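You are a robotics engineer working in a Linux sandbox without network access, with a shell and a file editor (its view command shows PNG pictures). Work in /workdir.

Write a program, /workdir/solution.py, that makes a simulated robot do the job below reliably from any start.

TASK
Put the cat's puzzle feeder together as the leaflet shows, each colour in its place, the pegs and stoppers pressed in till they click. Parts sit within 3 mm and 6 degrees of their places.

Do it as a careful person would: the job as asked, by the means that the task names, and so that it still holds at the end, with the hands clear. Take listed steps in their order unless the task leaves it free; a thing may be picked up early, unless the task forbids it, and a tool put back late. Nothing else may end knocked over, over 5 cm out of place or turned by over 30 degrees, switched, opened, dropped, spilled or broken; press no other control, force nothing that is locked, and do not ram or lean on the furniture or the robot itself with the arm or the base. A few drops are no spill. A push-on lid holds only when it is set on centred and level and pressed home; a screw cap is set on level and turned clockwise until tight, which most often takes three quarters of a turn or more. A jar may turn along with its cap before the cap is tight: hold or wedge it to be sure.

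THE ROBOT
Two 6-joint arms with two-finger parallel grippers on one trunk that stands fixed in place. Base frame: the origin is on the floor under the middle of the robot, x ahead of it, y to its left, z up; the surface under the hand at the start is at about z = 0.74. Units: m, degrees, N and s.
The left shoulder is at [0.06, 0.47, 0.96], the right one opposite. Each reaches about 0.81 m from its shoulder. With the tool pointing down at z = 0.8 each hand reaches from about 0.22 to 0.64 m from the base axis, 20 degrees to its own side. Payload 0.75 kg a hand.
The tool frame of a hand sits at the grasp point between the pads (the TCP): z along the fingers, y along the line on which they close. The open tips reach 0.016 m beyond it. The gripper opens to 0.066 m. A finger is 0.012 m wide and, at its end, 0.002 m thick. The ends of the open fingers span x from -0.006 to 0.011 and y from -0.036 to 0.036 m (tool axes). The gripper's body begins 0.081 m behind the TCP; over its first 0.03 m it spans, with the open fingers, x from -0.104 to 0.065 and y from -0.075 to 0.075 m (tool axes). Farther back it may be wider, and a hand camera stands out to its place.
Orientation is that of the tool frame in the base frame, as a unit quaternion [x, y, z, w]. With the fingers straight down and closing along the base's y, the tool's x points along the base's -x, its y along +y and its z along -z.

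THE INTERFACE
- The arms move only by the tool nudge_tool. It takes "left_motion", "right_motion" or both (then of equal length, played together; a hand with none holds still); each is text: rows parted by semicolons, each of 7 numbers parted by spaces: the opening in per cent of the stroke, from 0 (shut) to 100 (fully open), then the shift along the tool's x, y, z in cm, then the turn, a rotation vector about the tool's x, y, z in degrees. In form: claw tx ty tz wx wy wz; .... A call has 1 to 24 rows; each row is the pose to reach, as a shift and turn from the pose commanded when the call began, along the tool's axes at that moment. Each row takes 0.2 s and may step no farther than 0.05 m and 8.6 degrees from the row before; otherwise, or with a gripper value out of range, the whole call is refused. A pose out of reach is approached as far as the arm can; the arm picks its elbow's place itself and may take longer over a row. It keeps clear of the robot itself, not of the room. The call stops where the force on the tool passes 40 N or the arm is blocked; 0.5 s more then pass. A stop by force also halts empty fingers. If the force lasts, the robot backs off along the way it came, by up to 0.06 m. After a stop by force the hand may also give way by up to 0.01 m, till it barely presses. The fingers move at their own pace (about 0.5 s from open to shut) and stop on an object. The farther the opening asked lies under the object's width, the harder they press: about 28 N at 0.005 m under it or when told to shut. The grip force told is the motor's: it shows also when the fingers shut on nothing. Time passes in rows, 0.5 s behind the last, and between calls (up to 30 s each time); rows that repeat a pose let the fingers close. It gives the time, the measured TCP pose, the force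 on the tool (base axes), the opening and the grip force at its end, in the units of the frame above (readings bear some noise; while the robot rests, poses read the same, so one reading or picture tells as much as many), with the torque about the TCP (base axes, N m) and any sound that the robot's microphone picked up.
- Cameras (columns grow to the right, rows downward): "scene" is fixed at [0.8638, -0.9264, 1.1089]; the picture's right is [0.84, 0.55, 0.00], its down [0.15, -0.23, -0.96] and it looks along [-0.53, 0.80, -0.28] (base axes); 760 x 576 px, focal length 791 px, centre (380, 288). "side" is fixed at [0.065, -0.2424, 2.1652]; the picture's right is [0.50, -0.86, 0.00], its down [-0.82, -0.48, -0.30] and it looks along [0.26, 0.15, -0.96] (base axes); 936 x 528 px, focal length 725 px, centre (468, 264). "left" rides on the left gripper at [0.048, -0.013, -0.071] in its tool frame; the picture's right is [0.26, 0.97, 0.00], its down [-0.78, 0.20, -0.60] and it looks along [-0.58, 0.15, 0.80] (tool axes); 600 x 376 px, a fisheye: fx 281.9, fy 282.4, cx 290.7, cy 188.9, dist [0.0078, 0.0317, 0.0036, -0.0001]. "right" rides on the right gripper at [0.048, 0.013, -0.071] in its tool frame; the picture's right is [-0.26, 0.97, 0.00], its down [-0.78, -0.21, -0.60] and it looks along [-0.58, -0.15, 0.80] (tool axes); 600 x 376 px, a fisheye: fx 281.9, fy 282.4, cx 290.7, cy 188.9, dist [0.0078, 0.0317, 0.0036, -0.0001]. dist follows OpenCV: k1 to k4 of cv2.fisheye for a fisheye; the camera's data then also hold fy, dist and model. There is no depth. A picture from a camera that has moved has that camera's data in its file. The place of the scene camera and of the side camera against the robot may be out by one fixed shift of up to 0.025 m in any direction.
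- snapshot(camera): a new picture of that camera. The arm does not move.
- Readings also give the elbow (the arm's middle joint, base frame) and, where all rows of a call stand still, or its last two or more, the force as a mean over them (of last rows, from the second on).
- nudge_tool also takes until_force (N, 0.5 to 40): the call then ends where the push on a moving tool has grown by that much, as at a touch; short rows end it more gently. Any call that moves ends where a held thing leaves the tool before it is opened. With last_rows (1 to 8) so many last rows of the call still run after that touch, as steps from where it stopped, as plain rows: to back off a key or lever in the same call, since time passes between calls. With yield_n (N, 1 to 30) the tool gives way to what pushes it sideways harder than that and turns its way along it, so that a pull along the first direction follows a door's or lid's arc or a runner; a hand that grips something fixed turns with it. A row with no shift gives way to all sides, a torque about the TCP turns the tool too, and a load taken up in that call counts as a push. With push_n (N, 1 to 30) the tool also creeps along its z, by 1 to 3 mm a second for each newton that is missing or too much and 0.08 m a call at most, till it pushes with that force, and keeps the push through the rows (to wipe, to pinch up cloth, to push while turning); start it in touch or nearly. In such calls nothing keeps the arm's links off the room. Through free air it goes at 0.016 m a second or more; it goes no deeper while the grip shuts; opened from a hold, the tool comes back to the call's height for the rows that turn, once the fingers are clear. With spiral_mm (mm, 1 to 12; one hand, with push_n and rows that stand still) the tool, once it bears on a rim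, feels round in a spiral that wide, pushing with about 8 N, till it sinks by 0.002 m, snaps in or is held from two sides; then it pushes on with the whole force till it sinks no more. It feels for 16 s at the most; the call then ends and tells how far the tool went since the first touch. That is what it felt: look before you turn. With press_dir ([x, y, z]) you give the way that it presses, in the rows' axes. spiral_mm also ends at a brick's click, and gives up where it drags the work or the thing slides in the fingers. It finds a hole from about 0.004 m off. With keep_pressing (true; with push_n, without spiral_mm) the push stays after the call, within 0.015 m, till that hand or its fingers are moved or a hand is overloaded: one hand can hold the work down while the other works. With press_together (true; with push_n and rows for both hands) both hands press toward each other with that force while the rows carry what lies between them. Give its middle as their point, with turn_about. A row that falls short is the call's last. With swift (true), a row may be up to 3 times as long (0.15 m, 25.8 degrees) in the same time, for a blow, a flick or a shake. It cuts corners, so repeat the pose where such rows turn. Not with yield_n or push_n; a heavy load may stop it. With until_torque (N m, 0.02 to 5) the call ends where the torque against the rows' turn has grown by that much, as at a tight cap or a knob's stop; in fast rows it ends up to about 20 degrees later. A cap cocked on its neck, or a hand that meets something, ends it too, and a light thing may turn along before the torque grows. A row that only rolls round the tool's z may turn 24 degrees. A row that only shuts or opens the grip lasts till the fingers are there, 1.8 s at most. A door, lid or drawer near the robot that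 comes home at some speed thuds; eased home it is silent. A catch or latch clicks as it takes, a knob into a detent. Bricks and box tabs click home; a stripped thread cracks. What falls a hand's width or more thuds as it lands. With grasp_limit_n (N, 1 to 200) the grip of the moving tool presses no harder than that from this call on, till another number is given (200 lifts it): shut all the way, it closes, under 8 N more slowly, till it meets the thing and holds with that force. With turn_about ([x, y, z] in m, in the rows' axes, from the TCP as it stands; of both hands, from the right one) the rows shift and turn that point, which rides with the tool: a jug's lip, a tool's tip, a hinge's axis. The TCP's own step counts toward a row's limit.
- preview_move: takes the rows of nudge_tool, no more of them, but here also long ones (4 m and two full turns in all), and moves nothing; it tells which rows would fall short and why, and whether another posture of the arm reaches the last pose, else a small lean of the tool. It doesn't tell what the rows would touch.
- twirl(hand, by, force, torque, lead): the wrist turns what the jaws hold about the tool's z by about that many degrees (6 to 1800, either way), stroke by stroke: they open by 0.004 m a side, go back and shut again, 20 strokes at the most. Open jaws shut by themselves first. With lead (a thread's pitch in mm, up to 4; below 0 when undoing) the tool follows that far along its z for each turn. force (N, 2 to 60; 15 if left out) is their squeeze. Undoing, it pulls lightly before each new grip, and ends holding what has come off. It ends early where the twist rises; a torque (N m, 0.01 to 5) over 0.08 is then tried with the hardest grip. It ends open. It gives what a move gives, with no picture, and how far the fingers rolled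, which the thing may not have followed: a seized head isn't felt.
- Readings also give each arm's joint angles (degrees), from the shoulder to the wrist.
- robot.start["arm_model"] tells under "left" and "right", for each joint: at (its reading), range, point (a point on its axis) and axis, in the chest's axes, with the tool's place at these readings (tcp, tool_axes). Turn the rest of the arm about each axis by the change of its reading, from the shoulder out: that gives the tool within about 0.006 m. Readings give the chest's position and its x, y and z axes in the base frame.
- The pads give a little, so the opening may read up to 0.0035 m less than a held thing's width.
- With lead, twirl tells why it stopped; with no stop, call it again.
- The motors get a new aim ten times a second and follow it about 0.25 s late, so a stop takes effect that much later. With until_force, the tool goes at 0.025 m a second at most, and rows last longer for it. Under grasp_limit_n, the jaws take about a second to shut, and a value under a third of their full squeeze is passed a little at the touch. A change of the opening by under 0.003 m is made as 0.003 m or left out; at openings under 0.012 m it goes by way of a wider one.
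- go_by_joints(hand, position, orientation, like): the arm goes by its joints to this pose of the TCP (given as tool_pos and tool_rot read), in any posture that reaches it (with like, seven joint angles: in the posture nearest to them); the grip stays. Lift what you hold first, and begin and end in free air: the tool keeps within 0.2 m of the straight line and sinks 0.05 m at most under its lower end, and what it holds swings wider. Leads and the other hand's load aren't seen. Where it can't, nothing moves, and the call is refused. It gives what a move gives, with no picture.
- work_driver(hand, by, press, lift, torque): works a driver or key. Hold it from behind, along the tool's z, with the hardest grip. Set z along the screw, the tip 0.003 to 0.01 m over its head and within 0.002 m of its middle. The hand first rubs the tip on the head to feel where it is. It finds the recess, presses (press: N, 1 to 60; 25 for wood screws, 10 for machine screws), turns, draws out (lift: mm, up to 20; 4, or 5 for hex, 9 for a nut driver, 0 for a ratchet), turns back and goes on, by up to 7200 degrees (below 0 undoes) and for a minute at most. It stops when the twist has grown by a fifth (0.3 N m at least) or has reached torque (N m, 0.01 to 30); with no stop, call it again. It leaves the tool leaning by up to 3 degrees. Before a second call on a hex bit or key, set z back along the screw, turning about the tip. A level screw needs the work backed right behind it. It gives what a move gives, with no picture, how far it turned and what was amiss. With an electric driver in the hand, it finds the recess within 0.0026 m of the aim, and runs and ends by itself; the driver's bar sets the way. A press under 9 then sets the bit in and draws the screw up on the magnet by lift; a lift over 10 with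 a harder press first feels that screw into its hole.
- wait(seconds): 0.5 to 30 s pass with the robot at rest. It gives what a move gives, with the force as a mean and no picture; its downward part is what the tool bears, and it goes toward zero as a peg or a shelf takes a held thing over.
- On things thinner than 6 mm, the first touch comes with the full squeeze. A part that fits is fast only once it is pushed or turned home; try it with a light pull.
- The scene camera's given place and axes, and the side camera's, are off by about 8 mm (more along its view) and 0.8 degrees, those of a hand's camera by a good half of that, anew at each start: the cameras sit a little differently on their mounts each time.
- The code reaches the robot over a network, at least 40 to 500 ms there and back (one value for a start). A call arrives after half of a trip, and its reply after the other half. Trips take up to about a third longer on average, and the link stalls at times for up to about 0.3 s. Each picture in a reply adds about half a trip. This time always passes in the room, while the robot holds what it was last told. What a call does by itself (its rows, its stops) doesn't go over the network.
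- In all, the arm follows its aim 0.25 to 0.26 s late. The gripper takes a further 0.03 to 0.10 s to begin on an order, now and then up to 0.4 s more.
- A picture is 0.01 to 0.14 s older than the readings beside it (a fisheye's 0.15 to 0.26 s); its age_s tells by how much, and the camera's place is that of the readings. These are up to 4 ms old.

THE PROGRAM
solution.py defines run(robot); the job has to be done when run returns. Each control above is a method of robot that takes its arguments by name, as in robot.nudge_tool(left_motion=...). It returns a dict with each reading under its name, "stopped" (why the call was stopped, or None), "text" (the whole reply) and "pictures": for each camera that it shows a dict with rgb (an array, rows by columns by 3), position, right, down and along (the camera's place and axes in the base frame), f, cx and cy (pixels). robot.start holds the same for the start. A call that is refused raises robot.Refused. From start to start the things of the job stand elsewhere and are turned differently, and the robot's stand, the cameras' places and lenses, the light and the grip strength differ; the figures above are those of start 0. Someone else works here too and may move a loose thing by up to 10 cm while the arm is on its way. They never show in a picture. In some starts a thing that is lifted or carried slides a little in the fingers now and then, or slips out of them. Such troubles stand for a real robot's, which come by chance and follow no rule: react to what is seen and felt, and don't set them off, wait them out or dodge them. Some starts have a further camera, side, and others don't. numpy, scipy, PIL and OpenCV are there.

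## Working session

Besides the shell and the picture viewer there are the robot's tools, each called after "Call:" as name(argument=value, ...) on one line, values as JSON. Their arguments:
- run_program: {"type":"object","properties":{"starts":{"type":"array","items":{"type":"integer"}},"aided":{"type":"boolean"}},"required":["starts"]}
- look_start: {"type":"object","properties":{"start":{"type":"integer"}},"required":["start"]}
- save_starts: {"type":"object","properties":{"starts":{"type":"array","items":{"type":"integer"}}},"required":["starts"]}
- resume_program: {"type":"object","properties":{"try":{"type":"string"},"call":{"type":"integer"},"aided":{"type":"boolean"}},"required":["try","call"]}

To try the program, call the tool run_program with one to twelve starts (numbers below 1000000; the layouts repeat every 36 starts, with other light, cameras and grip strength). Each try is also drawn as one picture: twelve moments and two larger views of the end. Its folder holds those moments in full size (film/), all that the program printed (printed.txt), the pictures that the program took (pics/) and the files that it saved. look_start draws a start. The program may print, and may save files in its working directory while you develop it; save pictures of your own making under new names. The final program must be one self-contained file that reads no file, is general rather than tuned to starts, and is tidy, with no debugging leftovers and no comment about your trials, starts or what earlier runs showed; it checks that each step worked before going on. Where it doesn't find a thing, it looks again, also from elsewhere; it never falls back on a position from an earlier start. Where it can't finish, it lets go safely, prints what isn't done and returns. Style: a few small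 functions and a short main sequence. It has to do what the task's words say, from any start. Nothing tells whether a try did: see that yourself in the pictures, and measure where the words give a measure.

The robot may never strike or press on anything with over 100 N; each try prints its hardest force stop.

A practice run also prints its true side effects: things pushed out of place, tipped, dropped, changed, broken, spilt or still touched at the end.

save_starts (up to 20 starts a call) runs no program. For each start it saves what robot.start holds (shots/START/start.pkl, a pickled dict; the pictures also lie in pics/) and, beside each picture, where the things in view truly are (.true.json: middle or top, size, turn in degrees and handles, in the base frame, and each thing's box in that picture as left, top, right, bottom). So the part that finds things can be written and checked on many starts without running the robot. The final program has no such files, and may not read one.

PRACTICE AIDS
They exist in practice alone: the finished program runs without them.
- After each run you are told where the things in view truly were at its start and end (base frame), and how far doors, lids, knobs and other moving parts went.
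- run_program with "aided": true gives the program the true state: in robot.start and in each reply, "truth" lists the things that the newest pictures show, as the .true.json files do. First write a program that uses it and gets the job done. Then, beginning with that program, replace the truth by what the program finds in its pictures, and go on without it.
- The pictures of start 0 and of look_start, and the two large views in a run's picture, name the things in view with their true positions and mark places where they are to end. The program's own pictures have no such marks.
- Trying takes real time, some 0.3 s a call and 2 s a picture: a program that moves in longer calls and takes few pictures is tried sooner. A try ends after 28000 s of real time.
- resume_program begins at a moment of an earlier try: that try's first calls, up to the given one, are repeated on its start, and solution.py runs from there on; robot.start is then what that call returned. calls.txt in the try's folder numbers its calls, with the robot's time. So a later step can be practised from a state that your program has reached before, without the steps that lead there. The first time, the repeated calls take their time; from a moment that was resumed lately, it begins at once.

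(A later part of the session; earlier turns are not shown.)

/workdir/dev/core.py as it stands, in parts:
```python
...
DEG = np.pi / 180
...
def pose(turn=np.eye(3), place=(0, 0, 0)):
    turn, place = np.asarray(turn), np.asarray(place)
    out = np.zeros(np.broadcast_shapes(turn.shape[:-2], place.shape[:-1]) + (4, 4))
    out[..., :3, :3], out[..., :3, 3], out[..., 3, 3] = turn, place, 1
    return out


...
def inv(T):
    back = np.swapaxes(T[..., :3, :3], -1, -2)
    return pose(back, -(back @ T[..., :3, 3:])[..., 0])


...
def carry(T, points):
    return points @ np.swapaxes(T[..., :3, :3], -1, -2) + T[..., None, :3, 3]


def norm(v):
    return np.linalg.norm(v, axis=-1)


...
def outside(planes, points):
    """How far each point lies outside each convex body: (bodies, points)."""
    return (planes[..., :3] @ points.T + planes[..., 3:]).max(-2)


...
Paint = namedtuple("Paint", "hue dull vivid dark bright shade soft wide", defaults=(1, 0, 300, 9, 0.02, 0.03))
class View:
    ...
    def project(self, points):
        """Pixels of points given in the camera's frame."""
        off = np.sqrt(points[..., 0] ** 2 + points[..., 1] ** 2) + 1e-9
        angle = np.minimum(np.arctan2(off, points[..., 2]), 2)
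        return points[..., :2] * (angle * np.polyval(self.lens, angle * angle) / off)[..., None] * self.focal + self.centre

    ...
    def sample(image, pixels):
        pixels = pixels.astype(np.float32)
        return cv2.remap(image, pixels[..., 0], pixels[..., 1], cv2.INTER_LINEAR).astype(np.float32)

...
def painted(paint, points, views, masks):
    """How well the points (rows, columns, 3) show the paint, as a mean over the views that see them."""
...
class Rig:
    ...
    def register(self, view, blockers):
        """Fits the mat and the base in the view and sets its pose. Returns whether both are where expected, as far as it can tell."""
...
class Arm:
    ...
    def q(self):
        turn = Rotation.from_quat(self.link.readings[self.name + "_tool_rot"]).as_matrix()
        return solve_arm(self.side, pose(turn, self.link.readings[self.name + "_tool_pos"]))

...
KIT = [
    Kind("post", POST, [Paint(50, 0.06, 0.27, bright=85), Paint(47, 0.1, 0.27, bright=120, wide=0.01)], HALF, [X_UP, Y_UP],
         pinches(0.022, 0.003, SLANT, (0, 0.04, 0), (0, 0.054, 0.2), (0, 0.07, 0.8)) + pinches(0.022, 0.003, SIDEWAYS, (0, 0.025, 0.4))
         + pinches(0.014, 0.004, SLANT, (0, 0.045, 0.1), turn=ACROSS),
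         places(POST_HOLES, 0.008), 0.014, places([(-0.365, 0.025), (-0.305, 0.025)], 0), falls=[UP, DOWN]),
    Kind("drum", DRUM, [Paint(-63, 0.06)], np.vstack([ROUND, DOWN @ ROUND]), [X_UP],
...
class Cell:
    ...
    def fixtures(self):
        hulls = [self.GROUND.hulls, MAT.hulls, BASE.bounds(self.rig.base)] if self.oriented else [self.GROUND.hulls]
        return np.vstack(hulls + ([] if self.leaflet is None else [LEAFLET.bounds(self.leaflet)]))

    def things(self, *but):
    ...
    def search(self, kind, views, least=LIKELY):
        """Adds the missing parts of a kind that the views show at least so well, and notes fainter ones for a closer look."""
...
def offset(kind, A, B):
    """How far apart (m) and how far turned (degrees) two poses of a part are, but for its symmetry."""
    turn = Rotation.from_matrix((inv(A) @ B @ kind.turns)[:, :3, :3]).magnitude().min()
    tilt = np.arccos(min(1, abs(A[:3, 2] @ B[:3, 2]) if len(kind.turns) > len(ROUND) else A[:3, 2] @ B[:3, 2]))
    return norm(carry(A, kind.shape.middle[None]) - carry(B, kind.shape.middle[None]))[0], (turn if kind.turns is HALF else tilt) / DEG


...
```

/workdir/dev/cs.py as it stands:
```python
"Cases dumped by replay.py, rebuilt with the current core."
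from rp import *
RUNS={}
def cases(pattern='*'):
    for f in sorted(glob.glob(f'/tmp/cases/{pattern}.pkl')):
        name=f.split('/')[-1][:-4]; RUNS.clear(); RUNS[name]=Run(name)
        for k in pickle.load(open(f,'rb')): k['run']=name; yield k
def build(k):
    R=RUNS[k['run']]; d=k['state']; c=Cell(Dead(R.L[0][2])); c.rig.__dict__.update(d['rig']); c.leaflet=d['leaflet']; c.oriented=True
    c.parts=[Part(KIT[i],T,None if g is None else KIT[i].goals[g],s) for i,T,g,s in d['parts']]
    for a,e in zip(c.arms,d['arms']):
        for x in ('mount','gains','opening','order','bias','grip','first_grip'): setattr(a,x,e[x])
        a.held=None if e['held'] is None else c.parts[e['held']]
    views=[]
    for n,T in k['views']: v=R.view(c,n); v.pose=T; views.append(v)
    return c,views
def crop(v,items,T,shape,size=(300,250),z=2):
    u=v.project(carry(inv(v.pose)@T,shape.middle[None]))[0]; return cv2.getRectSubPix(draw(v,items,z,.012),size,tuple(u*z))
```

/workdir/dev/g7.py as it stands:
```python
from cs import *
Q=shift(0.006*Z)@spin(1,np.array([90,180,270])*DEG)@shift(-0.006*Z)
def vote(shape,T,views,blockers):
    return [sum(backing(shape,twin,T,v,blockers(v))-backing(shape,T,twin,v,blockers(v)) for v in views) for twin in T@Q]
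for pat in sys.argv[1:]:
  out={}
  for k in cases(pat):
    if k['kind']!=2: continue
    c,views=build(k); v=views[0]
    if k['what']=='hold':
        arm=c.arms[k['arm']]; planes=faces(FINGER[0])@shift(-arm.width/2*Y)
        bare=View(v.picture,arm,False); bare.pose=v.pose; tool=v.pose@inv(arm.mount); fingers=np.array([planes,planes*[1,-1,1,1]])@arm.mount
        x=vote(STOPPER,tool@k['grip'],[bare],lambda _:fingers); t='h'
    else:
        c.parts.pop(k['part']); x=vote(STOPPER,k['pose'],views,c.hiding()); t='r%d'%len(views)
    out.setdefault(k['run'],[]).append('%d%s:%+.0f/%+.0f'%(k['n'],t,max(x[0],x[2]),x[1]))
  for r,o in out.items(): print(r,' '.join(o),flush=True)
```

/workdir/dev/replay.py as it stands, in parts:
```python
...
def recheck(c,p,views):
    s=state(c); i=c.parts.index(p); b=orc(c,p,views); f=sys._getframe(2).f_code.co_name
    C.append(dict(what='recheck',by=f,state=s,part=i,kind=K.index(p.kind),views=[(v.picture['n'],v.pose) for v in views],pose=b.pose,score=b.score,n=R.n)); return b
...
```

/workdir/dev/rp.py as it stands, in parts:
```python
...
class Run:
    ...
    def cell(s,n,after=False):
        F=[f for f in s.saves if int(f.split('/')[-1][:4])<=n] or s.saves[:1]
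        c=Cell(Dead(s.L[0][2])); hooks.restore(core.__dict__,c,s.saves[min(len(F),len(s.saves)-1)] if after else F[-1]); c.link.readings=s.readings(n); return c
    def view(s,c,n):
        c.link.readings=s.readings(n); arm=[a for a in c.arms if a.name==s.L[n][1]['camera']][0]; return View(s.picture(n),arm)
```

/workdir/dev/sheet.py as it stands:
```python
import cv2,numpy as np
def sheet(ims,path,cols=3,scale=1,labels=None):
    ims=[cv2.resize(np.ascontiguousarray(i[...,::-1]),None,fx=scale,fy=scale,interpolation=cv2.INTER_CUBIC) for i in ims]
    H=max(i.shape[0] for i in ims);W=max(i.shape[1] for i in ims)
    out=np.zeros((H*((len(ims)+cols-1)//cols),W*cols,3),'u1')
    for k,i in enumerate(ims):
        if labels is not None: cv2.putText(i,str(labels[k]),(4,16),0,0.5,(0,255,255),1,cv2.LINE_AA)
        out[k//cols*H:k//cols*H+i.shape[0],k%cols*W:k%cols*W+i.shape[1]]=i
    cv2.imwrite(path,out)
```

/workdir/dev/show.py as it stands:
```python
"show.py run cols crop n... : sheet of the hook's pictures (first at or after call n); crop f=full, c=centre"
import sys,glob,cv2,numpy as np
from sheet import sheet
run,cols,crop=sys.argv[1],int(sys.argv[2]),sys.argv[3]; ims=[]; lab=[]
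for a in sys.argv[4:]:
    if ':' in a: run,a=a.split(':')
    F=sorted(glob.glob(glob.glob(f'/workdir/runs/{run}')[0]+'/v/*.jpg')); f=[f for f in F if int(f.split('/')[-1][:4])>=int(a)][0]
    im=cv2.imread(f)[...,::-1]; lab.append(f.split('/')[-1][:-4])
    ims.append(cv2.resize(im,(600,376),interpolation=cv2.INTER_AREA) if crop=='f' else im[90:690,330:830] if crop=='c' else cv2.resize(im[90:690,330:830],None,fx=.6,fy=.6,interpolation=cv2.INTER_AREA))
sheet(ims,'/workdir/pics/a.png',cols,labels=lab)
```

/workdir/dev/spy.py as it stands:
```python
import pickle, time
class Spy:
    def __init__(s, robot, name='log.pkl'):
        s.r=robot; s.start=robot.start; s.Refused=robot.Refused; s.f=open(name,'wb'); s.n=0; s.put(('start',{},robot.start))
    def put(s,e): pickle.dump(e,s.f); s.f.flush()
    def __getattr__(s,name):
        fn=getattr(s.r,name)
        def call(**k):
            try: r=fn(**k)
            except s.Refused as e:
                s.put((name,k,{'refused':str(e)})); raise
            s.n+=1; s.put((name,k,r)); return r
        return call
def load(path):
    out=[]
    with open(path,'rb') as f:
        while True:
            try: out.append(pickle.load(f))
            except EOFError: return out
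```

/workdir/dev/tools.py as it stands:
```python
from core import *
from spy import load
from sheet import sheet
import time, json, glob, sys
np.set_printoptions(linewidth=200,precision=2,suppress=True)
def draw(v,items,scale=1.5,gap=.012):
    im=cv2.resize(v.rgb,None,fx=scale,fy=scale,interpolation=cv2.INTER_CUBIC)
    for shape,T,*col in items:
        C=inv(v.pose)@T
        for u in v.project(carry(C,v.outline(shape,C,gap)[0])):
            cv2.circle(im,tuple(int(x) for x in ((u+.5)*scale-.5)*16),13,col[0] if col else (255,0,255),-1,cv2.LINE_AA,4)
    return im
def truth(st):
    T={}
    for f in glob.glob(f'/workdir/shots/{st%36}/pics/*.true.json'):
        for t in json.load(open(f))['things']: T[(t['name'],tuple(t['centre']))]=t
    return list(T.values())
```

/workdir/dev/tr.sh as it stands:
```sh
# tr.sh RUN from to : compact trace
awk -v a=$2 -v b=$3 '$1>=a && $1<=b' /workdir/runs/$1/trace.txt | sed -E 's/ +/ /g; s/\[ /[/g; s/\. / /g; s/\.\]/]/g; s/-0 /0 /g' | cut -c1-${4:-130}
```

```bash
cd /workdir/dev; export OMP_NUM_THREADS=1 OPENBLAS_NUM_THREADS=1; sh tr.sh 025_start475 385 445 130 | head -40;  sh tr.sh 025_start475 825 900 130 | grep -v " at \[" | head -30; python show.py 025_start475 5 s 444 448 450 454 468 499 509 539 545 598 619 645 731 778 850
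```

```text
 385 at [0.1 0.5 -12.4] [-0.2 0.4 -0.2] F [-1 -3 14]
 386 TEXT heard: snap
 387 at [0.2 0.1 -15.8] [-0.2 0.4 -0.3] F [3 -1 12]
 389 at [0.6 0.3 -15.7] [-0.3 0.3 -0.3] F [-1 -2 -1]
 389 let_go w16.5
 391 DONE tall peg 50
 391 ===== short peg [89 70 22]
 391 plan short peg [221.8 132.1 9 ] up [1 0 -0] right w18 o34 lean 0 c0.0 doubt 0.0 (False,)
 393 recheck 0.57 [0.2 0.1]
 398 closed w16.5 miss [-1.9 1.3 3.1 -0.5 -0.4 -0.3]
 400 grip 39/78 w16.5 [1.1 0 0.8 0 -0.3 -0.1] slid 0.23 reg 226/246
 400 place spot [481.5 -30 -3 ] cost 1.0 rest 7.0 lean 0 q [-9 27 116 -2 36 -97]
 402 grip 57/80 w16.5 [-0.3 0 0.1 0 0.2 -0.1] slid -0.04 reg 43/50
 404 at [-0.5 0.5 8.3] [0.1 0.1 0.1] F [2 0 4]
 406 at [0.6 0.6 1.2] [0.1 -0.1 -0.1] F [-2 1 10]
 408 at [0.7 0.5 1.5] [0 -0.2 -0.1] F [-3 0 -1]
 408 let_go w16.5
 411 look [69 15] [119 42] base moved [0 0 0]
 411 recheck 0.51 [1 0.7]
 411 plan short peg [489 -29.7 -3 ] up [1 0 -0] right w18 o34 lean 45 c0.0 doubt 0.0 (False,)
 413 look [54 22] [88 78] base moved [0 0 0]
 413 recheck 0.46 [1.2 0.9]
 418 recheck 0.56 [1 0]
 420 look [54 25] [89 78] base moved [0 0 -0]
 425 closed w16.5 miss [0.9 -0.1 -0.3 0.2 0.2 0 ]
 427 look [79 13] [118 34] base moved [0 0 0]
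 427 grip 19/58 w16.5 [-0.1 0 -0.5 0 -2 0 ] slid 0.31 reg 92/152
 427 place rack [355 32 14] cost 0.6 rest 3.1 lean -47 q [-10 40 100 52 64 46]
 430 grip 37/59 w16.5 [0 0 -0.1 -0.2 1.3 -0.1] slid 0.14 reg 215/263
 432 at [0.9 -0.1 7.7] [0.1 -0.3 0.2] F [1 -1 3]
 433 grip 44/58 w16.5 [0.1 -0.1 0.1 -0.1 0.3 -0.1] slid 0.03 reg 197/239
 435 at [0.9 1.4 2.9] [0.1 -0.1 0.1] F [-8 1 3]
 437 at [-0.7 -0.2 -6.6] [-0.1 -0.1 0.2] F [-2 1 3]
 439 at [0 -0.2 -12.7] [0 -0.3 -0.1] F [3 1 2]
 441 at [-0.1 -0.1 -12.8] [0.1 -0.4 -0.2] F [-1 0 -0]
 441 let_go w16.5
 444 recheck 0.49 [3.7 53.6]
 825 survey 15 fe76 fe73 fe68 re86 ye85 bl74 we85 we78 we77 missing ['short peg'] hints 1
 847 survey 25 fe76 fe73 fe68 re86 ye85 bl74 we85 we78 we77 missing ['short peg'] hints 1
 849 survey 26 fe76 fe73 fe68 re86 ye85 bl74 we85 we78 we77 missing ['short peg'] hints 1
 854 look [0 0] [0 0] base moved [0 0 0]
 875 survey 38 fe76 fe73 fe68 re86 ye85 bl74 we85 we78 we77 missing ['short peg'] hints 1
 877 survey 39 fe76 fe73 fe68 re86 ye85 bl74 we85 we78 we77 missing ['short peg'] hints 1
 877 plan short peg [271.6 -2.8 12.4] up [1 0 0] right w10 o18 lean 3 c0.8 doubt 0.8 (False,)
 879 recheck 0.39 [4.9 1.5]
 883 recheck 0.53 [1 0.6]
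 890 closed w8.6 miss [0 0.6 0.4 -0.1 -0.1 -0.1]
 892 grip 4/32 w8.6 [1.6 0 1.3 0 3.4 -0.4] slid 0.60 reg 216/245
 892 place spot [481.5 -30 -3 ] cost 0.3 rest 4.0 lean 4 q [-5 26 118 -7 35 92]
 895 grip 26/31 w8.6 [0.1 0 0.1 0 0.1 -0.1] slid 0.00 reg 34/39
```

View /workdir/pics/a.png

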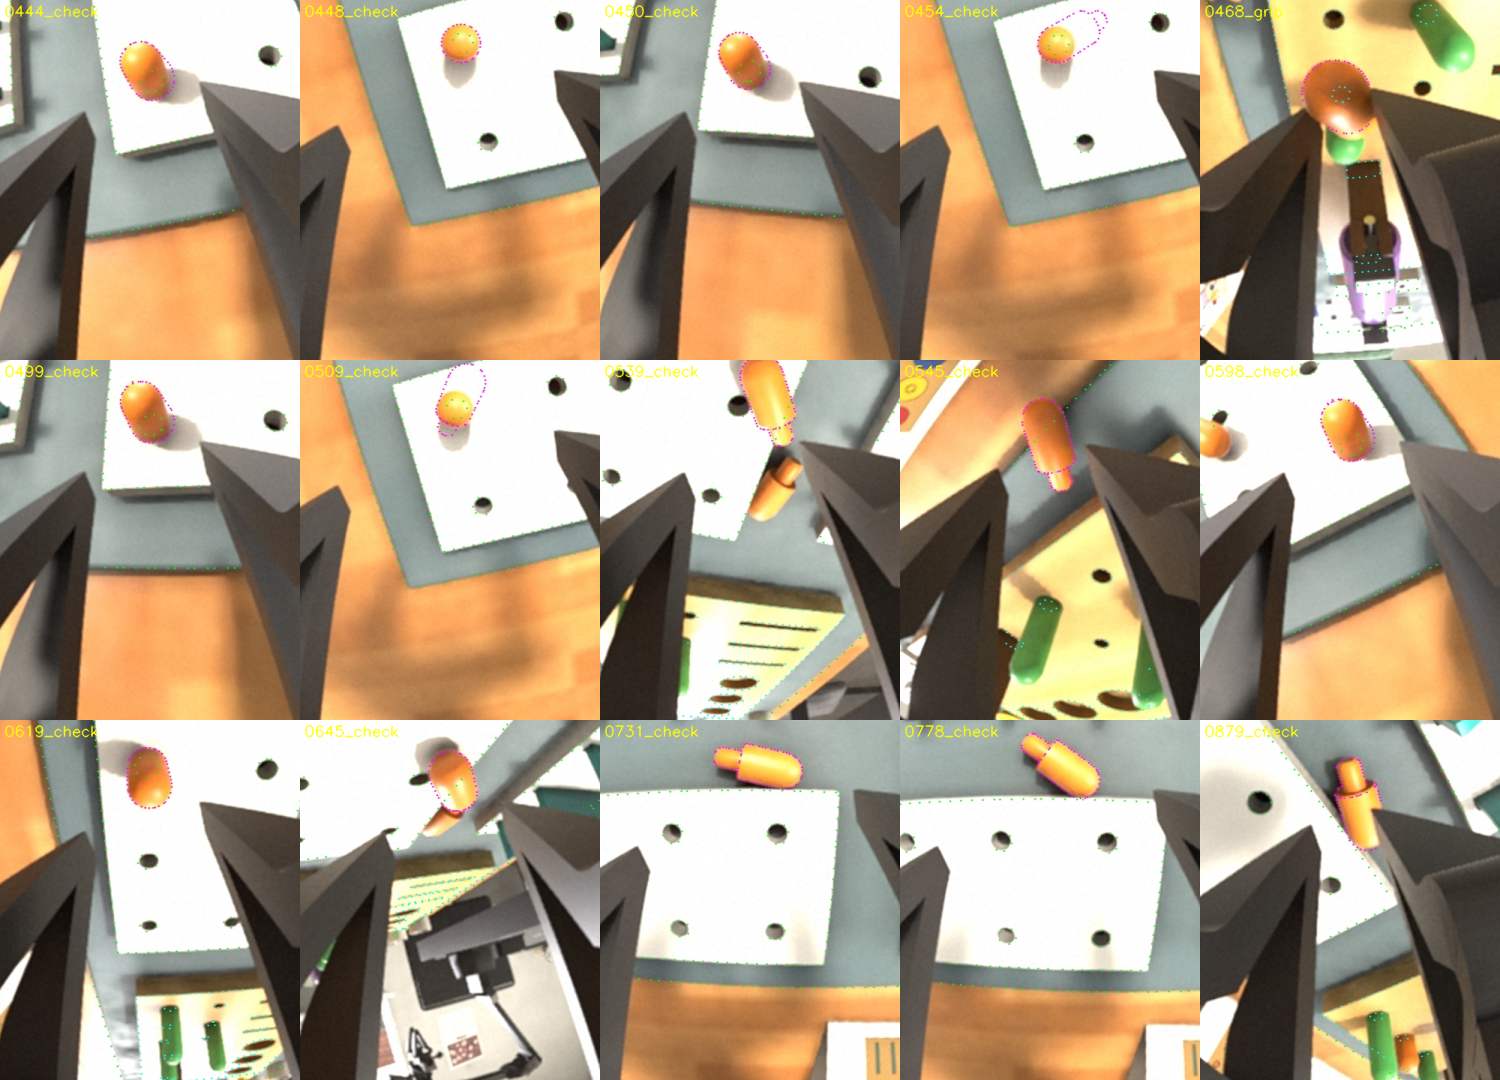

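```bash
cd /workdir/dev; export OMP_NUM_THREADS=1 OPENBLAS_NUM_THREADS=1; for i in $(seq 100); do if pgrep -f replay.py >/dev/null; then sleep 5; fi; done; cat /tmp/r472.txt /tmp/r475.txt; python g7.py '025*'; cat > g8.py <<'EOF'
from cs import *
for k in cases(sys.argv[1]):
    if k['kind']!=4 or k['what']!='recheck': continue
    c,views=build(k); p=c.parts.pop(k['part']); kind=p.kind; T=k['pose']
    points=carry(T,kind.shape.middle+.85*(kind.shape.samples-kind.shape.middle)); o=[]; points=points[(outside(c.fixtures(),points)>0).all(0)]
    for paint in eval(sys.argv[2]): o.append('%.2f'%painted(paint,points[None],views,[v.clear for v in views])[0].mean())
    v=views[0]; px=v.sample(v.rgb*v.arm.gains.astype(np.float32),v.project(carry(inv(v.pose),points))[None])[0]
    r,g,b=px.T; t=(r-g+.577j*(r+g-2*b))/(r+g+b+30)
    print(k['run'][-3:],k['n'],'%.2f'%k['score'],*o,np.median(px,0).round(),'hue',np.percentile(np.angle(t)/DEG,[25,50,75]).round(),'sat',np.percentile(abs(t),[25,50,75]).round(2),v.arm.gains.round(2))
EOF
python g8.py '025_start475' '[KIT[4].paints[0]]'
```

```text
025_start472 end 769 1304 80 cpu 163
025_start475 end 829 1189 110 cpu 162
025_start472 74r2:-38/-63 79r2:-19/-20 190r1:-21/-34 197h:-33/-44 200h:-30/-40 209r1:-24/-37 212r1:+1/-20 217r2:-36/-65 226h:+9/-12 229h:-10/-6 232h:-14/-8 239h:-14/-8 286r2:-10/-13 288r1:-8/+0 303r2:-22/-56 366r2:-11/+9 369r1:-4/+3 378h:-8/-9 381h:-26/-26 390r1:-8/-22 394r2:+10/-43 396r1:+16/-14 400r2:+12/-41 409h:+23/-14 411h:+24/-13 414h:+27/-9 453r1:+25/-18 458r2:+28/-22 475r1:+18/-5 482h:+13/-17 484h:+18/-12 487h:+19/-13 526r1:+18/-2 545r1:+20/-2 552h:+17/-15 554h:+17/-15 557h:+20/-17 596r1:+20/-3 615r1:+13/-9 622h:+11/-17 624h:+15/-17 627h:+16/-11 666r1:+11/-3 684r1:+6/-13 688r2:+27/-29 698h:+25/-8 702h:+23/-11 704h:+26/-14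 713r1:-16/-30 716r1:-15/-25 723h:-16/-40 725h:-17/-40 734r1:-14/-24 736r1:-6/-16 743h:-10/-5 746h:-8/-7 749h:-10/-9
025_start475 189r1:-16/-27 196h:-22/-36 199h:-22/-36 202h:-22/-36 221r1:-11/-19 228h:-20/-23 230h:-20/-19 239r1:-23/-36 241r1:-2/-21 248h:-12/-3 251h:+1/-3 254h:-12/+1
475 88 0.58 0.21 [150. 123.  49.] hue [65. 75. 77.] sat [0.3 0.3 0.3] [0.6 0.6 0.7]
475 92 0.58 0.21 [150. 114.  46.] hue [63. 69. 73.] sat [0.3 0.3 0.3] [0.6 0.6 0.7]
475 393 0.57 0.22 [149. 100.  48.] hue [54. 60. 70.] sat [0.2 0.3 0.4] [0.6 0.6 0.7]
475 411 0.51 0.13 [150. 118.  45.] hue [64. 73. 79.] sat [0.2 0.3 0.3] [0.6 0.6 0.7]
475 413 0.46 0.11 [149. 110.  51.] hue [51. 61. 75.] sat [0.2 0.3 0.4] [0.6 0.6 0.7]
475 418 0.56 0.16 [150. 115.  43.] hue [63. 71. 75.] sat [0.3 0.3 0.4] [0.6 0.6 0.7]
475 444 0.49 0.18 [147.  91.  46.] hue [50. 55. 70.] sat [0.2 0.3 0.3] [0.6 0.6 0.7]
475 448 0.36 0.17 [149. 114.  57.] hue [56. 70. 84.] sat [0.2 0.3 0.3] [0.6 0.6 0.7]
475 450 0.42 0.15 [136.  77.  42.] hue [50. 54. 64.] sat [0.2 0.3 0.3] [0.6 0.6 0.7]
475 454 0.17 0.08 [150. 156. 169.] hue [-106. -104.   74.] sat [0.1 0.1 0.3] [0.6 0.6 0.7]
475 499 0.46 0.16 [129.  79.  42.] hue [50. 53. 63.] sat [0.2 0.3 0.3] [0.6 0.6 0.7]
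475 503 0.35 0.17 [149. 114.  52.] hue [55. 69. 81.] sat [0.2 0.3 0.3] [0.6 0.6 0.7]
475 505 0.41 0.15 [121.  71.  40.] hue [51. 52. 60.] sat [0.2 0.3 0.4] [0.6 0.6 0.7]
475 509 0.24 0.07 [150. 156. 113.] hue [-106.   49.   83.] sat [0.1 0.1 0.2] [0.6 0.6 0.7]
475 539 0.36 0.10 [150. 122.  57.] hue [69. 73. 82.] sat [0.2 0.3 0.3] [0.6 0.6 0.7]
475 543 0.45 0.07 [150. 124.  54.] hue [73. 76. 80.] sat [0.2 0.3 0.3] [0.6 0.6 0.7]
475 545 0.48 0.17 [135.  78.  36.] hue [52. 54. 56.] sat [0.3 0.3 0.3] [0.6 0.6 0.7]
475 550 0.58 0.19 [150. 118.  50.] hue [66. 71. 76.] sat [0.3 0.3 0.3] [0.6 0.6 0.7]
475 570 0.54 0.17 [150. 114.  43.] hue [60. 70. 74.] sat [0.3 0.3 0.4] [0.6 0.6 0.7]
475 572 0.55 0.18 [149.  97.  43.] hue [53. 60. 70.] sat [0.2 0.3 0.4] [0.6 0.6 0.7]
475 598 0.43 0.17 [148.  90.  48.] hue [51. 56. 71.] sat [0.2 0.3 0.3] [0.6 0.6 0.7]
475 602 0.39 0.18 [148. 116.  55.] hue [58. 70. 88.] sat [0.2 0.3 0.3] [0.6 0.6 0.7]
475 604 0.31 0.19 [116.  65.  33.] hue [52. 52. 54.] sat [0.3 0.3 0.3] [0.6 0.6 0.7]
475 609 0.13 0.08 [150. 156. 154.] hue [-106.  -25.   73.] sat [0.1 0.1 0.3] [0.6 0.6 0.7]
475 617 0.58 0.15 [150. 130.  63.] hue [73. 79. 93.] sat [0.2 0.2 0.3] [0.6 0.6 0.7]
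475 619 0.57 0.21 [147.  84.  40.] hue [52. 55. 63.] sat [0.3 0.3 0.4] [0.6 0.6 0.7]
475 645 0.39 0.09 [150. 118.  70.] hue [53. 64. 78.] sat [0.1 0.2 0.3] [0.6 0.6 0.7]
475 650 0.38 0.05 [150. 125.  54.] hue [71. 76. 79.] sat [0.3 0.3 0.3] [0.6 0.6 0.7]
475 731 0.55 0.12 [150. 132.  57.] hue [65. 80. 90.] sat [0.2 0.3 0.3] [0.6 0.6 0.7]
475 733 0.51 0.16 [150. 112.  47.] hue [57. 67. 73.] sat [0.3 0.3 0.3] [0.6 0.6 0.7]
475 778 0.58 0.14 [150. 117.  51.] hue [56. 71. 80.] sat [0.2 0.3 0.3] [0.6 0.6 0.7]
475 780 0.46 0.12 [150. 121.  54.] hue [56. 72. 83.] sat [0.2 0.3 0.3] [0.6 0.6 0.7]
475 784 0.58 0.14 [150. 121.  57.] hue [58. 74. 82.] sat [0.2 0.3 0.3] [0.6 0.6 0.7]
```

```bash
cd /workdir/dev; cat rp.py; echo ----; cat g6.py; echo ----; grep -h "survey" ../runs/025_*/trace.txt | awk '$1<70' | cut -c1-150 | head -24
```

```text
"Helpers to revisit a logged run."
from tools import *
import pickle, hooks, core
class Dead:
    def __init__(s,start): s.start=start
class Run:
    def __init__(s,name):
        s.dir=glob.glob('/workdir/runs/'+name)[0]; s.L=load(s.dir+'/log.pkl'); s.saves=sorted(glob.glob(s.dir+'/v/*.pkl'))
        s.snaps=[n for n,(m,k,r) in enumerate(s.L) if m=='snapshot']; s.files=sorted(f for f in glob.glob(s.dir+'/pics/*.png') if not f.split('/')[-1].startswith('000'))
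        s.files.sort(key=lambda f:int(f.split('/')[-1].split('_')[0]))
    def picture(s,n):
        m,k,r=s.L[n]; p=dict(r['pictures'][k['camera']]); f=s.files[s.snaps.index(n)]; assert k['camera'] in f; p['rgb']=cv2.imread(f)[...,::-1].copy(); return p
    def readings(s,n):
        r={}
        for m,k,x in s.L[max(0,n-6):n+1]: r.update(x)
        return r
    def cell(s,n,after=False):
        F=[f for f in s.saves if int(f.split('/')[-1][:4])<=n] or s.saves[:1]
        c=Cell(Dead(s.L[0][2])); hooks.restore(core.__dict__,c,s.saves[min(len(F),len(s.saves)-1)] if after else F[-1]); c.link.readings=s.readings(n); return c
    def view(s,c,n):
        c.link.readings=s.readings(n); arm=[a for a in c.arms if a.name==s.L[n][1]['camera']][0]; return View(s.picture(n),arm)
----
from rp import *
R=Run('024_start460'); c=R.cell(123); p=min(c.loose(KIT[0]),key=lambda p:norm(p.centre-[.052,-.01,.033])); ims=[]
P=[Paint(50,.06,.27,bright=85),Paint(47,.1,.27,bright=120,wide=.012),Paint(47,.1,.27,bright=120,shade=1,wide=.012),Paint(46,.1,.27,bright=125,wide=.005)]
for n in (123,127,129,131):
    if n not in R.snaps: continue
    v=R.view(c,n); c.rig.register(v,c.things()); points=carry(p.pose,POST.middle+.85*(POST.samples-POST.middle))
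    px=v.sample(v.rgb*v.arm.gains.astype(np.float32),v.project(carry(inv(v.pose),points))[None])[0]; r,g,b=np.median(px,0); t=(r-g+.577j*(r+g-2*b))/(r+g+b+30)
    print(n,v.arm.name,v.arm.gains.round(2),np.median(px,0).round(),'hue %.0f sat %.2f'%(np.angle(t,1),abs(t)),['%.2f'%painted(q,points[None],[v],[v.clear])[0].mean() for q in P])
    ims+=[v.rgb]+[np.dstack([v.likeness(q)]*3) for q in (P[1],P[3])]
sheet(ims,'/workdir/pics/a.png',3)
----
  35 survey 14 po78 po72 fe83 fe81 fe78 dr78 re89 ye90 bl78 ta92 ta88 ta82 sh88 sh85 sh69 we84 we82 we76 st63 missing ['stopper'] hints 2
  40 survey 16 po78 po72 fe83 fe81 fe78 dr78 re89 ye90 bl78 ta92 ta88 ta82 sh88 sh85 sh69 we84 we82 we76 st63 missing ['stopper'] hints 2
  61 survey 26 po78 po72 fe83 fe81 fe78 dr78 re89 ye90 bl78 ta92 ta88 ta82 sh88 sh85 sh69 we84 we82 we76 st63 missing ['stopper'] hints 2
  66 survey 28 po78 po72 fe83 fe81 fe78 dr78 re89 ye90 bl78 ta92 ta88 ta82 sh88 sh85 sh69 we84 we82 we76 st63 st51 missing [] hints 0
  35 survey 14 po70 po70 fe79 fe79 fe75 dr77 re85 ye86 bl71 ta91 ta88 ta87 sh87 sh85 sh76 we80 we80 we65 st67 missing ['stopper'] hints 1
  38 survey 15 po70 po70 fe79 fe79 fe75 dr77 re85 ye86 bl71 ta91 ta88 ta87 sh87 sh85 sh76 we80 we80 we65 st67 missing ['stopper'] hints 2
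  61 survey 25 po70 po70 fe79 fe79 fe75 dr77 re85 ye86 bl71 ta91 ta88 ta87 sh87 sh85 sh76 we80 we80 we65 st67 st51 missing [] hints 0
  69 survey 4 po70 po70 fe79 fe79 fe75 dr77 re85 ye86 bl71 ta91 ta88 ta87 sh87 sh85 sh76 we80 we80 st67 st51 we66 missing [] hints 0
  35 survey 14 po81 po79 fe76 fe73 fe68 dr79 re86 ye85 bl74 ta83 ta78 ta73 sh58 sh57 we85 we78 we77 st73 st71 missing ['short peg'] hints 0
  57 survey 24 po81 po79 fe76 fe73 fe68 dr79 re86 ye85 bl74 ta83 ta78 ta73 sh58 sh57 we85 we78 we77 st73 st71 missing ['short peg'] hints 0
  35 survey 14 po80 po77 fe80 fe75 fe74 dr77 re87 ye84 bl77 ta78 ta76 ta71 sh81 sh68 sh68 we88 we88 we78 st76 st53 missing [] hints 0
  35 survey 14 po76 po74 fe84 fe83 fe81 dr77 re84 ye83 bl74 ta90 ta80 ta62 sh88 sh79 sh75 we83 we81 we66 st74 st60 missing [] hints 0
  35 survey 14 po82 po82 fe83 fe78 fe73 dr76 re72 ye82 bl86 ta90 ta81 ta80 sh88 sh86 sh68 we81 we81 we67 st72 st65 missing [] hints 0
  35 survey 14 po82 po76 fe81 fe78 fe78 dr82 re85 ye89 bl79 ta89 ta88 ta81 sh85 sh79 sh78 we86 we84 we68 st70 st60 missing [] hints 0
  35 survey 14 po77 po75 fe83 fe80 fe77 dr64 re82 ye80 bl82 ta88 ta87 ta85 sh87 sh85 sh85 we83 we79 we73 st68 st64 missing [] hints 0
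  35 survey 14 po81 po81 fe81 fe75 fe73 dr77 re87 ye86 bl71 ta86 ta86 ta74 sh84 sh75 sh63 we89 we81 we76 st74 st68 missing [] hints 0
  35 survey 14 po83 po74 fe81 fe80 fe78 dr76 re83 ye88 bl78 ta86 ta78 ta76 sh89 sh73 sh58 we91 we90 we80 st74 st56 missing [] hints 0
```

```bash
cd /workdir/dev; export OMP_NUM_THREADS=1 OPENBLAS_NUM_THREADS=1; cat > g9.py <<'EOF'
from rp import *
K=KIT[4]; P0=K.paints[0]
V={'old':[P0],'two':[P0,Paint(68,0.24,dark=95)],'wide':[Paint(58,0.25,dark=85,wide=.06)]}
for name in sys.argv[1:]:
    R=Run(name); c=R.cell(0); known=[p for p in c.parts if p.kind is K]; views=[]
    for n in [n for n in R.snaps if 10<=n<=35]:
        v=R.view(c,n)
        if c.rig.register(v,c.things()): views.append(v)
    rest=[p for p in c.parts if p.kind is not K and p.kind is not KIT[2] and p.kind is not KIT[6]]; o=[]
    for key,paints in V.items():
        K.paints=paints; c.parts=list(rest); c.hints=[]; goals=K.goals; K.goals=goals*2; t=time.process_time()
        c.search(K,views,0.25); K.goals=goals
        f=[p for p in c.parts if p.kind is K]
        o.append(key+' '+' '.join('%.0f%s'%(100*p.score,'' if any(norm(p.centre-q.centre)<.01 for q in known) else '?') for p in f)+' (%.0fs)'%(time.process_time()-t))
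    print(name,[a.gains.mean().round(2) for a in c.arms],' | '.join(o),flush=True)
EOF
sed -i 's/^from rp import \*/from rp import *\nimport time/' g9.py
(python g9.py 025_start475 025_start503 025_start479 025_start483 025_start496 > /tmp/a.txt 2>&1 &) ; python g9.py 025_start470 025_start472 025_start487 025_start490 025_start505; sleep 5; cat /tmp/a.txt
```

```text
025_start470 [np.float64(1.12), np.float64(1.17)] old 88 86 68 (3s) | two 88 86 72 (7s) | wide 89 88 74 (4s)
025_start472 [np.float64(1.11), np.float64(1.0)] old 86 85 77 33? (3s) | two 86 86 78 36? 27? 25? (6s) | wide 88 87 79 36? (4s)
025_start487 [np.float64(1.01), np.float64(1.0)] old 88 84 68 29? (4s) | two 88 85 68 29? (7s) | wide 90 87 70 26? (4s)
025_start490 [np.float64(0.97), np.float64(0.93)] old 86 79 78 32? (4s) | two 87 79 78 36? 27? 26? (7s) | wide 87 81 80 36? 27? 26? (4s)
025_start505 [np.float64(1.09), np.float64(1.08)] old 87 73 64 35? (4s) | two 86 74 64 39? 27? (7s) | wide 87 74 64 27? 26? (4s)
025_start475 [np.float64(0.63), np.float64(1.22)] old 68 58 47? (4s) | two 67 67? 62 27? (8s) | wide 72 67 64? (4s)
025_start503 [np.float64(0.91), np.float64(0.97)] old 83 72 67 30? 28? (4s) | two 83 72 66 34? 28? 28? (8s) | wide 84 76 68 30? 25? (4s)
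025_start479 [np.float64(1.08), np.float64(1.04)] old 81 68 65 (3s) | two 82 70 65 25? (7s) | wide 82 69 68 25? 25? (4s)
025_start483 [np.float64(1.02), np.float64(0.96)] old 89 79 76 (3s) | two 89 80 76 (6s) | wide 90 79 77 (4s)
025_start496 [np.float64(1.36), np.float64(0.98)] old 88 87 85 31? (4s) | two 87 86 85 37? 32? (7s) | wide 89 88 86 28? 27? (4s)
```

```bash
cd /workdir/dev; export OMP_NUM_THREADS=1 OPENBLAS_NUM_THREADS=1; cat > g10.py <<'EOF'
from cs import *
K=KIT[4]; P0=K.paints[0]
V={'old':[P0],'wide':[Paint(58,0.25,dark=85,wide=.06)],'w2':[Paint(60,0.24,dark=70,wide=.07)]}
for k in cases(sys.argv[1]):
    if k['kind']!=4 or k['what']!='recheck': continue
    o=[]
    for key,paints in V.items():
        K.paints=paints; c,views=build(k); p=c.parts[k['part']]; b=recheck(c,p,views); o.append('%s %.2f up %.1f off %.0f'%(key,b.score,b.pose[2,2],1e3*offset(K,b.pose,p.pose)[0]))
    print(k['run'][-3:],k['n'],'was up %.1f'%p.pose[2,2],' | '.join(o),flush=True)
EOF
(python g10.py '024_start434' > /tmp/a.txt 2>&1 &) ; python g10.py 025_start475; cat /tmp/a.txt
```

```text
475 88 was up -0.0 old 0.58 up -0.0 off 1 | wide 0.73 up -0.0 off 1 | w2 0.78 up -0.0 off 1
475 92 was up -0.0 old 0.59 up -0.0 off 1 | wide 0.73 up 0.0 off 1 | w2 0.79 up -0.0 off 1
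475 393 was up -0.0 old 0.56 up -0.0 off 0 | wide 0.60 up -0.0 off 0 | w2 0.67 up -0.0 off 0
475 411 was up -0.0 old 0.30 up 0.2 off 7 | wide 0.65 up -0.0 off 1 | w2 0.70 up -0.0 off 1
475 413 was up -0.0 old 0.48 up -0.0 off 1 | wide 0.54 up -0.0 off 1 | w2 0.63 up -0.0 off 1
475 418 was up -0.0 old 0.56 up 0.0 off 1 | wide 0.74 up 0.0 off 1 | w2 0.79 up 0.0 off 1
475 444 was up 1.0 old 0.47 up 0.6 off 4 | wide 0.55 up 0.6 off 4 | w2 0.59 up 0.6 off 4
475 448 was up 1.0 old 0.36 up 1.0 off 0 | wide 0.42 up 1.0 off 0 | w2 0.46 up 1.0 off 0
475 450 was up 0.6 old 0.43 up 0.6 off 1 | wide 0.47 up 0.6 off 1 | w2 0.57 up 0.6 off 1
475 454 was up 0.6 old 0.17 up 0.6 off 7 | wide 0.31 up 0.6 off 5 | w2 0.22 up 0.6 off 8
475 499 was up 1.0 old 0.45 up 0.5 off 4 | wide 0.48 up 0.5 off 4 | w2 0.58 up 0.5 off 4
475 503 was up 1.0 old 0.34 up 1.0 off 0 | wide 0.48 up 1.0 off 2 | w2 0.52 up 1.0 off 2
475 505 was up 0.5 old 0.42 up 0.4 off 1 | wide 0.35 up 0.4 off 1 | w2 0.51 up 0.4 off 1
475 509 was up 0.5 old 0.24 up 0.5 off 2 | wide 0.29 up 0.5 off 13 | w2 0.31 up 0.6 off 2
475 539 was up 1.0 old 0.43 up -0.1 off 14 | wide 0.60 up -0.1 off 14 | w2 0.62 up -0.1 off 14
475 543 was up 1.0 old 0.44 up -0.0 off 14 | wide 0.70 up -0.0 off 14 | w2 0.74 up -0.0 off 14
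475 545 was up -0.0 old 0.48 up -0.0 off 1 | wide 0.50 up -0.0 off 1 | w2 0.58 up -0.0 off 1
475 550 was up -0.0 old 0.58 up 0.0 off 1 | wide 0.75 up 0.0 off 1 | w2 0.80 up 0.0 off 1
475 570 was up -0.0 old 0.54 up -0.0 off 3 | wide 0.68 up -0.0 off 3 | w2 0.73 up -0.0 off 3
475 572 was up -0.0 old 0.55 up -0.0 off 1 | wide 0.59 up 0.0 off 1 | w2 0.65 up 0.0 off 1
475 598 was up 1.0 old 0.41 up 0.4 off 6 | wide 0.49 up 0.5 off 4 | w2 0.53 up 0.4 off 6
475 602 was up 1.0 old 0.39 up 1.0 off 0 | wide 0.45 up 1.0 off 0 | w2 0.48 up 1.0 off 0
475 604 was up 0.5 old 0.42 up -0.5 off 12 | wide 0.29 up 0.6 off 4 | w2 0.53 up -0.5 off 8
475 609 was up 0.5 old 0.23 up 0.5 off 6 | wide 0.32 up 0.6 off 11 | w2 0.18 up 0.5 off 7
475 617 was up 1.0 old 0.57 up 1.0 off 1 | wide 0.69 up 1.0 off 1 | w2 0.74 up 1.0 off 1
475 619 was up 1.0 old 0.57 up 1.0 off 2 | wide 0.62 up 1.0 off 2 | w2 0.69 up 1.0 off 2
475 645 was up -0.0 old 0.40 up -0.0 off 1 | wide 0.47 up -0.0 off 1 | w2 0.55 up -0.0 off 1
475 650 was up -0.0 old 0.38 up -0.0 off 1 | wide 0.62 up -0.0 off 1 | w2 0.67 up -0.0 off 1
475 731 was up -0.0 old 0.54 up 0.0 off 5 | wide 0.66 up 0.0 off 4 | w2 0.74 up 0.0 off 4
475 733 was up 0.0 old 0.50 up 0.0 off 6 | wide 0.66 up 0.0 off 5 | w2 0.73 up 0.0 off 5
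475 778 was up 0.1 old 0.58 up 0.0 off 4 | wide 0.69 up 0.0 off 4 | w2 0.77 up 0.0 off 4
475 780 was up 0.0 old 0.48 up 0.0 off 2 | wide 0.57 up 0.0 off 2 | w2 0.63 up 0.0 off 2
475 784 was up 0.0 old 0.58 up 0.0 off 0 | wide 0.68 up 0.0 off 0 | w2 0.76 up 0.0 off 0
434 611 was up -0.0 old 0.47 up -0.0 off 0 | wide 0.49 up -0.0 off 0 | w2 0.56 up 0.0 off 0
434 615 was up -0.0 old 0.86 up -0.0 off 1 | wide 0.86 up -0.0 off 1 | w2 0.87 up -0.0 off 1
434 643 was up 1.0 old 0.64 up 1.0 off 2 | wide 0.65 up 1.0 off 2 | w2 0.76 up 1.0 off 2
434 645 was up 1.0 old 0.80 up 1.0 off 1 | wide 0.82 up 1.0 off 1 | w2 0.83 up 1.0 off 1
434 674 was up 0.0 old 0.40 up -0.0 off 0 | wide 0.43 up -0.0 off 0 | w2 0.50 up -0.0 off 0
434 678 was up 0.0 old 0.84 up 0.0 off 0 | wide 0.85 up 0.0 off 0 | w2 0.87 up 0.0 off 0
434 709 was up -0.0 old 0.76 up 0.0 off 1 | wide 0.76 up 0.0 off 1 | w2 0.80 up 0.0 off 1
434 720 was up 0.0 old 0.77 up -0.0 off 2 | wide 0.78 up -0.0 off 2 | w2 0.83 up -0.0 off 2
434 732 was up -0.0 old 0.66 up 0.0 off 6 | wide 0.68 up 0.0 off 5 | w2 0.69 up 0.0 off 5
434 750 was up 0.0 old 0.80 up 0.0 off 5 | wide 0.81 up 0.0 off 5 | w2 0.83 up 0.0 off 5
434 753 was up 0.0 old 0.58 up -0.0 off 2 | wide 0.59 up -0.0 off 2 | w2 0.66 up -0.0 off 2
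```

```bash
cd /workdir/dev; export OMP_NUM_THREADS=1 OPENBLAS_NUM_THREADS=1; sed -i "s/^V=.*/V={'old':[P0],'w2':[Paint(60,0.24,dark=70,wide=.07)],'w3':[Paint(59,0.25,dark=75,wide=.07)]}/" g9.py
(python g9.py 025_start475 025_start503 025_start479 025_start483 025_start496 024_start460 024_start447 024_start454 024_start467 024_start433 > /tmp/a.txt 2>&1 &) ; python g9.py 025_start470 025_start472 025_start487 025_start490 025_start505 024_start434 024_start455 024_start451 024_start469 024_start445 | sed 's/np.float64//g'; sleep 8; sed 's/np.float64//g' /tmp/a.txt
```

```text
025_start470 [(1.12), (1.17)] old 88 86 68 (3s) | w2 89 89 69 25? (4s) | w3 89 88 66 (4s)
025_start472 [(1.11), (1.0)] old 87 84 78 33? (3s) | w2 88 87 80 36? (4s) | w3 90 87 80 35? (4s)
025_start487 [(1.01), (1.0)] old 88 84 68 26? (4s) | w2 91 88 71 36? 25? (3s) | w3 90 87 70 31? (4s)
025_start490 [(0.97), (0.93)] old 86 79 78 33? (3s) | w2 88 82 82 41? 28? 27? (3s) | w3 88 81 81 36? 27? 26? (3s)
025_start505 [(1.09), (1.08)] old 86 73 63 37? (4s) | w2 90 75 65 42? 29? (4s) | w3 88 75 64 40? 28? 27? (4s)
024_start434 [(1.11), (0.99)] old 86 81 78 (4s) | w2 89 83 80 36? 31? 30? (4s) | w3 88 83 79 31? 28? 27? (4s)
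024_start455 [(0.88), (0.79)] old 75 70 67 (4s) | w2 73 30? 27? (4s) | w3 75 72 68 28? (4s)
024_start451 [(1.07), (0.98)] old 90 86 72 (2s) | w2 92 88 76 26? (4s) | w3 92 88 76 29? (4s)
025_start475 [(0.63), (1.22)] old 68 58 47? (4s) | w2 77 74 69? 26? (4s) | w3 77 72 66? (4s)
025_start503 [(0.91), (0.97)] old 83 72 67 32? (4s) | w2 87 77 69 33? 33? 26? (4s) | w3 86 76 70 26? 26? 26? (4s)
025_start479 [(1.08), (1.04)] old 82 70 64 (3s) | w2 83 71 69 35? 32? 27? (3s) | w3 84 70 69 27? 26? (3s)
025_start483 [(1.02), (0.96)] old 88 79 77 (3s) | w2 91 80 77 (3s) | w3 92 80 78 (4s)
025_start496 [(1.36), (0.98)] old 87 87 84 27? (4s) | w2 90 88 86 33? 33? 32? (3s) | w3 89 89 86 29? (3s)
024_start460 [(1.0), (0.78)] old 74 71 65 26? (4s) | w2 81 76 70 30? 26? 25? (4s) | w3 78 75 66 32? (4s)
024_start447 [(0.92), (1.0)] old 86 79 77 (4s) | w2 90 82 78 (4s) | w3 89 82 78 (4s)
024_start454 [(1.12), (1.04)] old 86 81 79 33? 29? 27? (4s) | w2 87 85 82 39? 30? 30? (4s) | w3 88 84 82 38? 32? 32? (4s)
Traceback (most recent call last):
  File "/workdir/dev/g9.py", line 6, in <module>
    R=Run(name); c=R.cell(0); known=[p for p in c.parts if p.kind is K]; views=[]
  File "/workdir/dev/rp.py", line 8, in __init__
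    s.dir=glob.glob('/workdir/runs/'+name)[0]; s.L=load(s.dir+'/log.pkl'); s.saves=sorted(glob.glob(s.dir+'/v/*.pkl'))
          ~~~~~~~~~~~~~~~~~~~~~~~~~~~~~~~~^^^
IndexError: list index out of range
```

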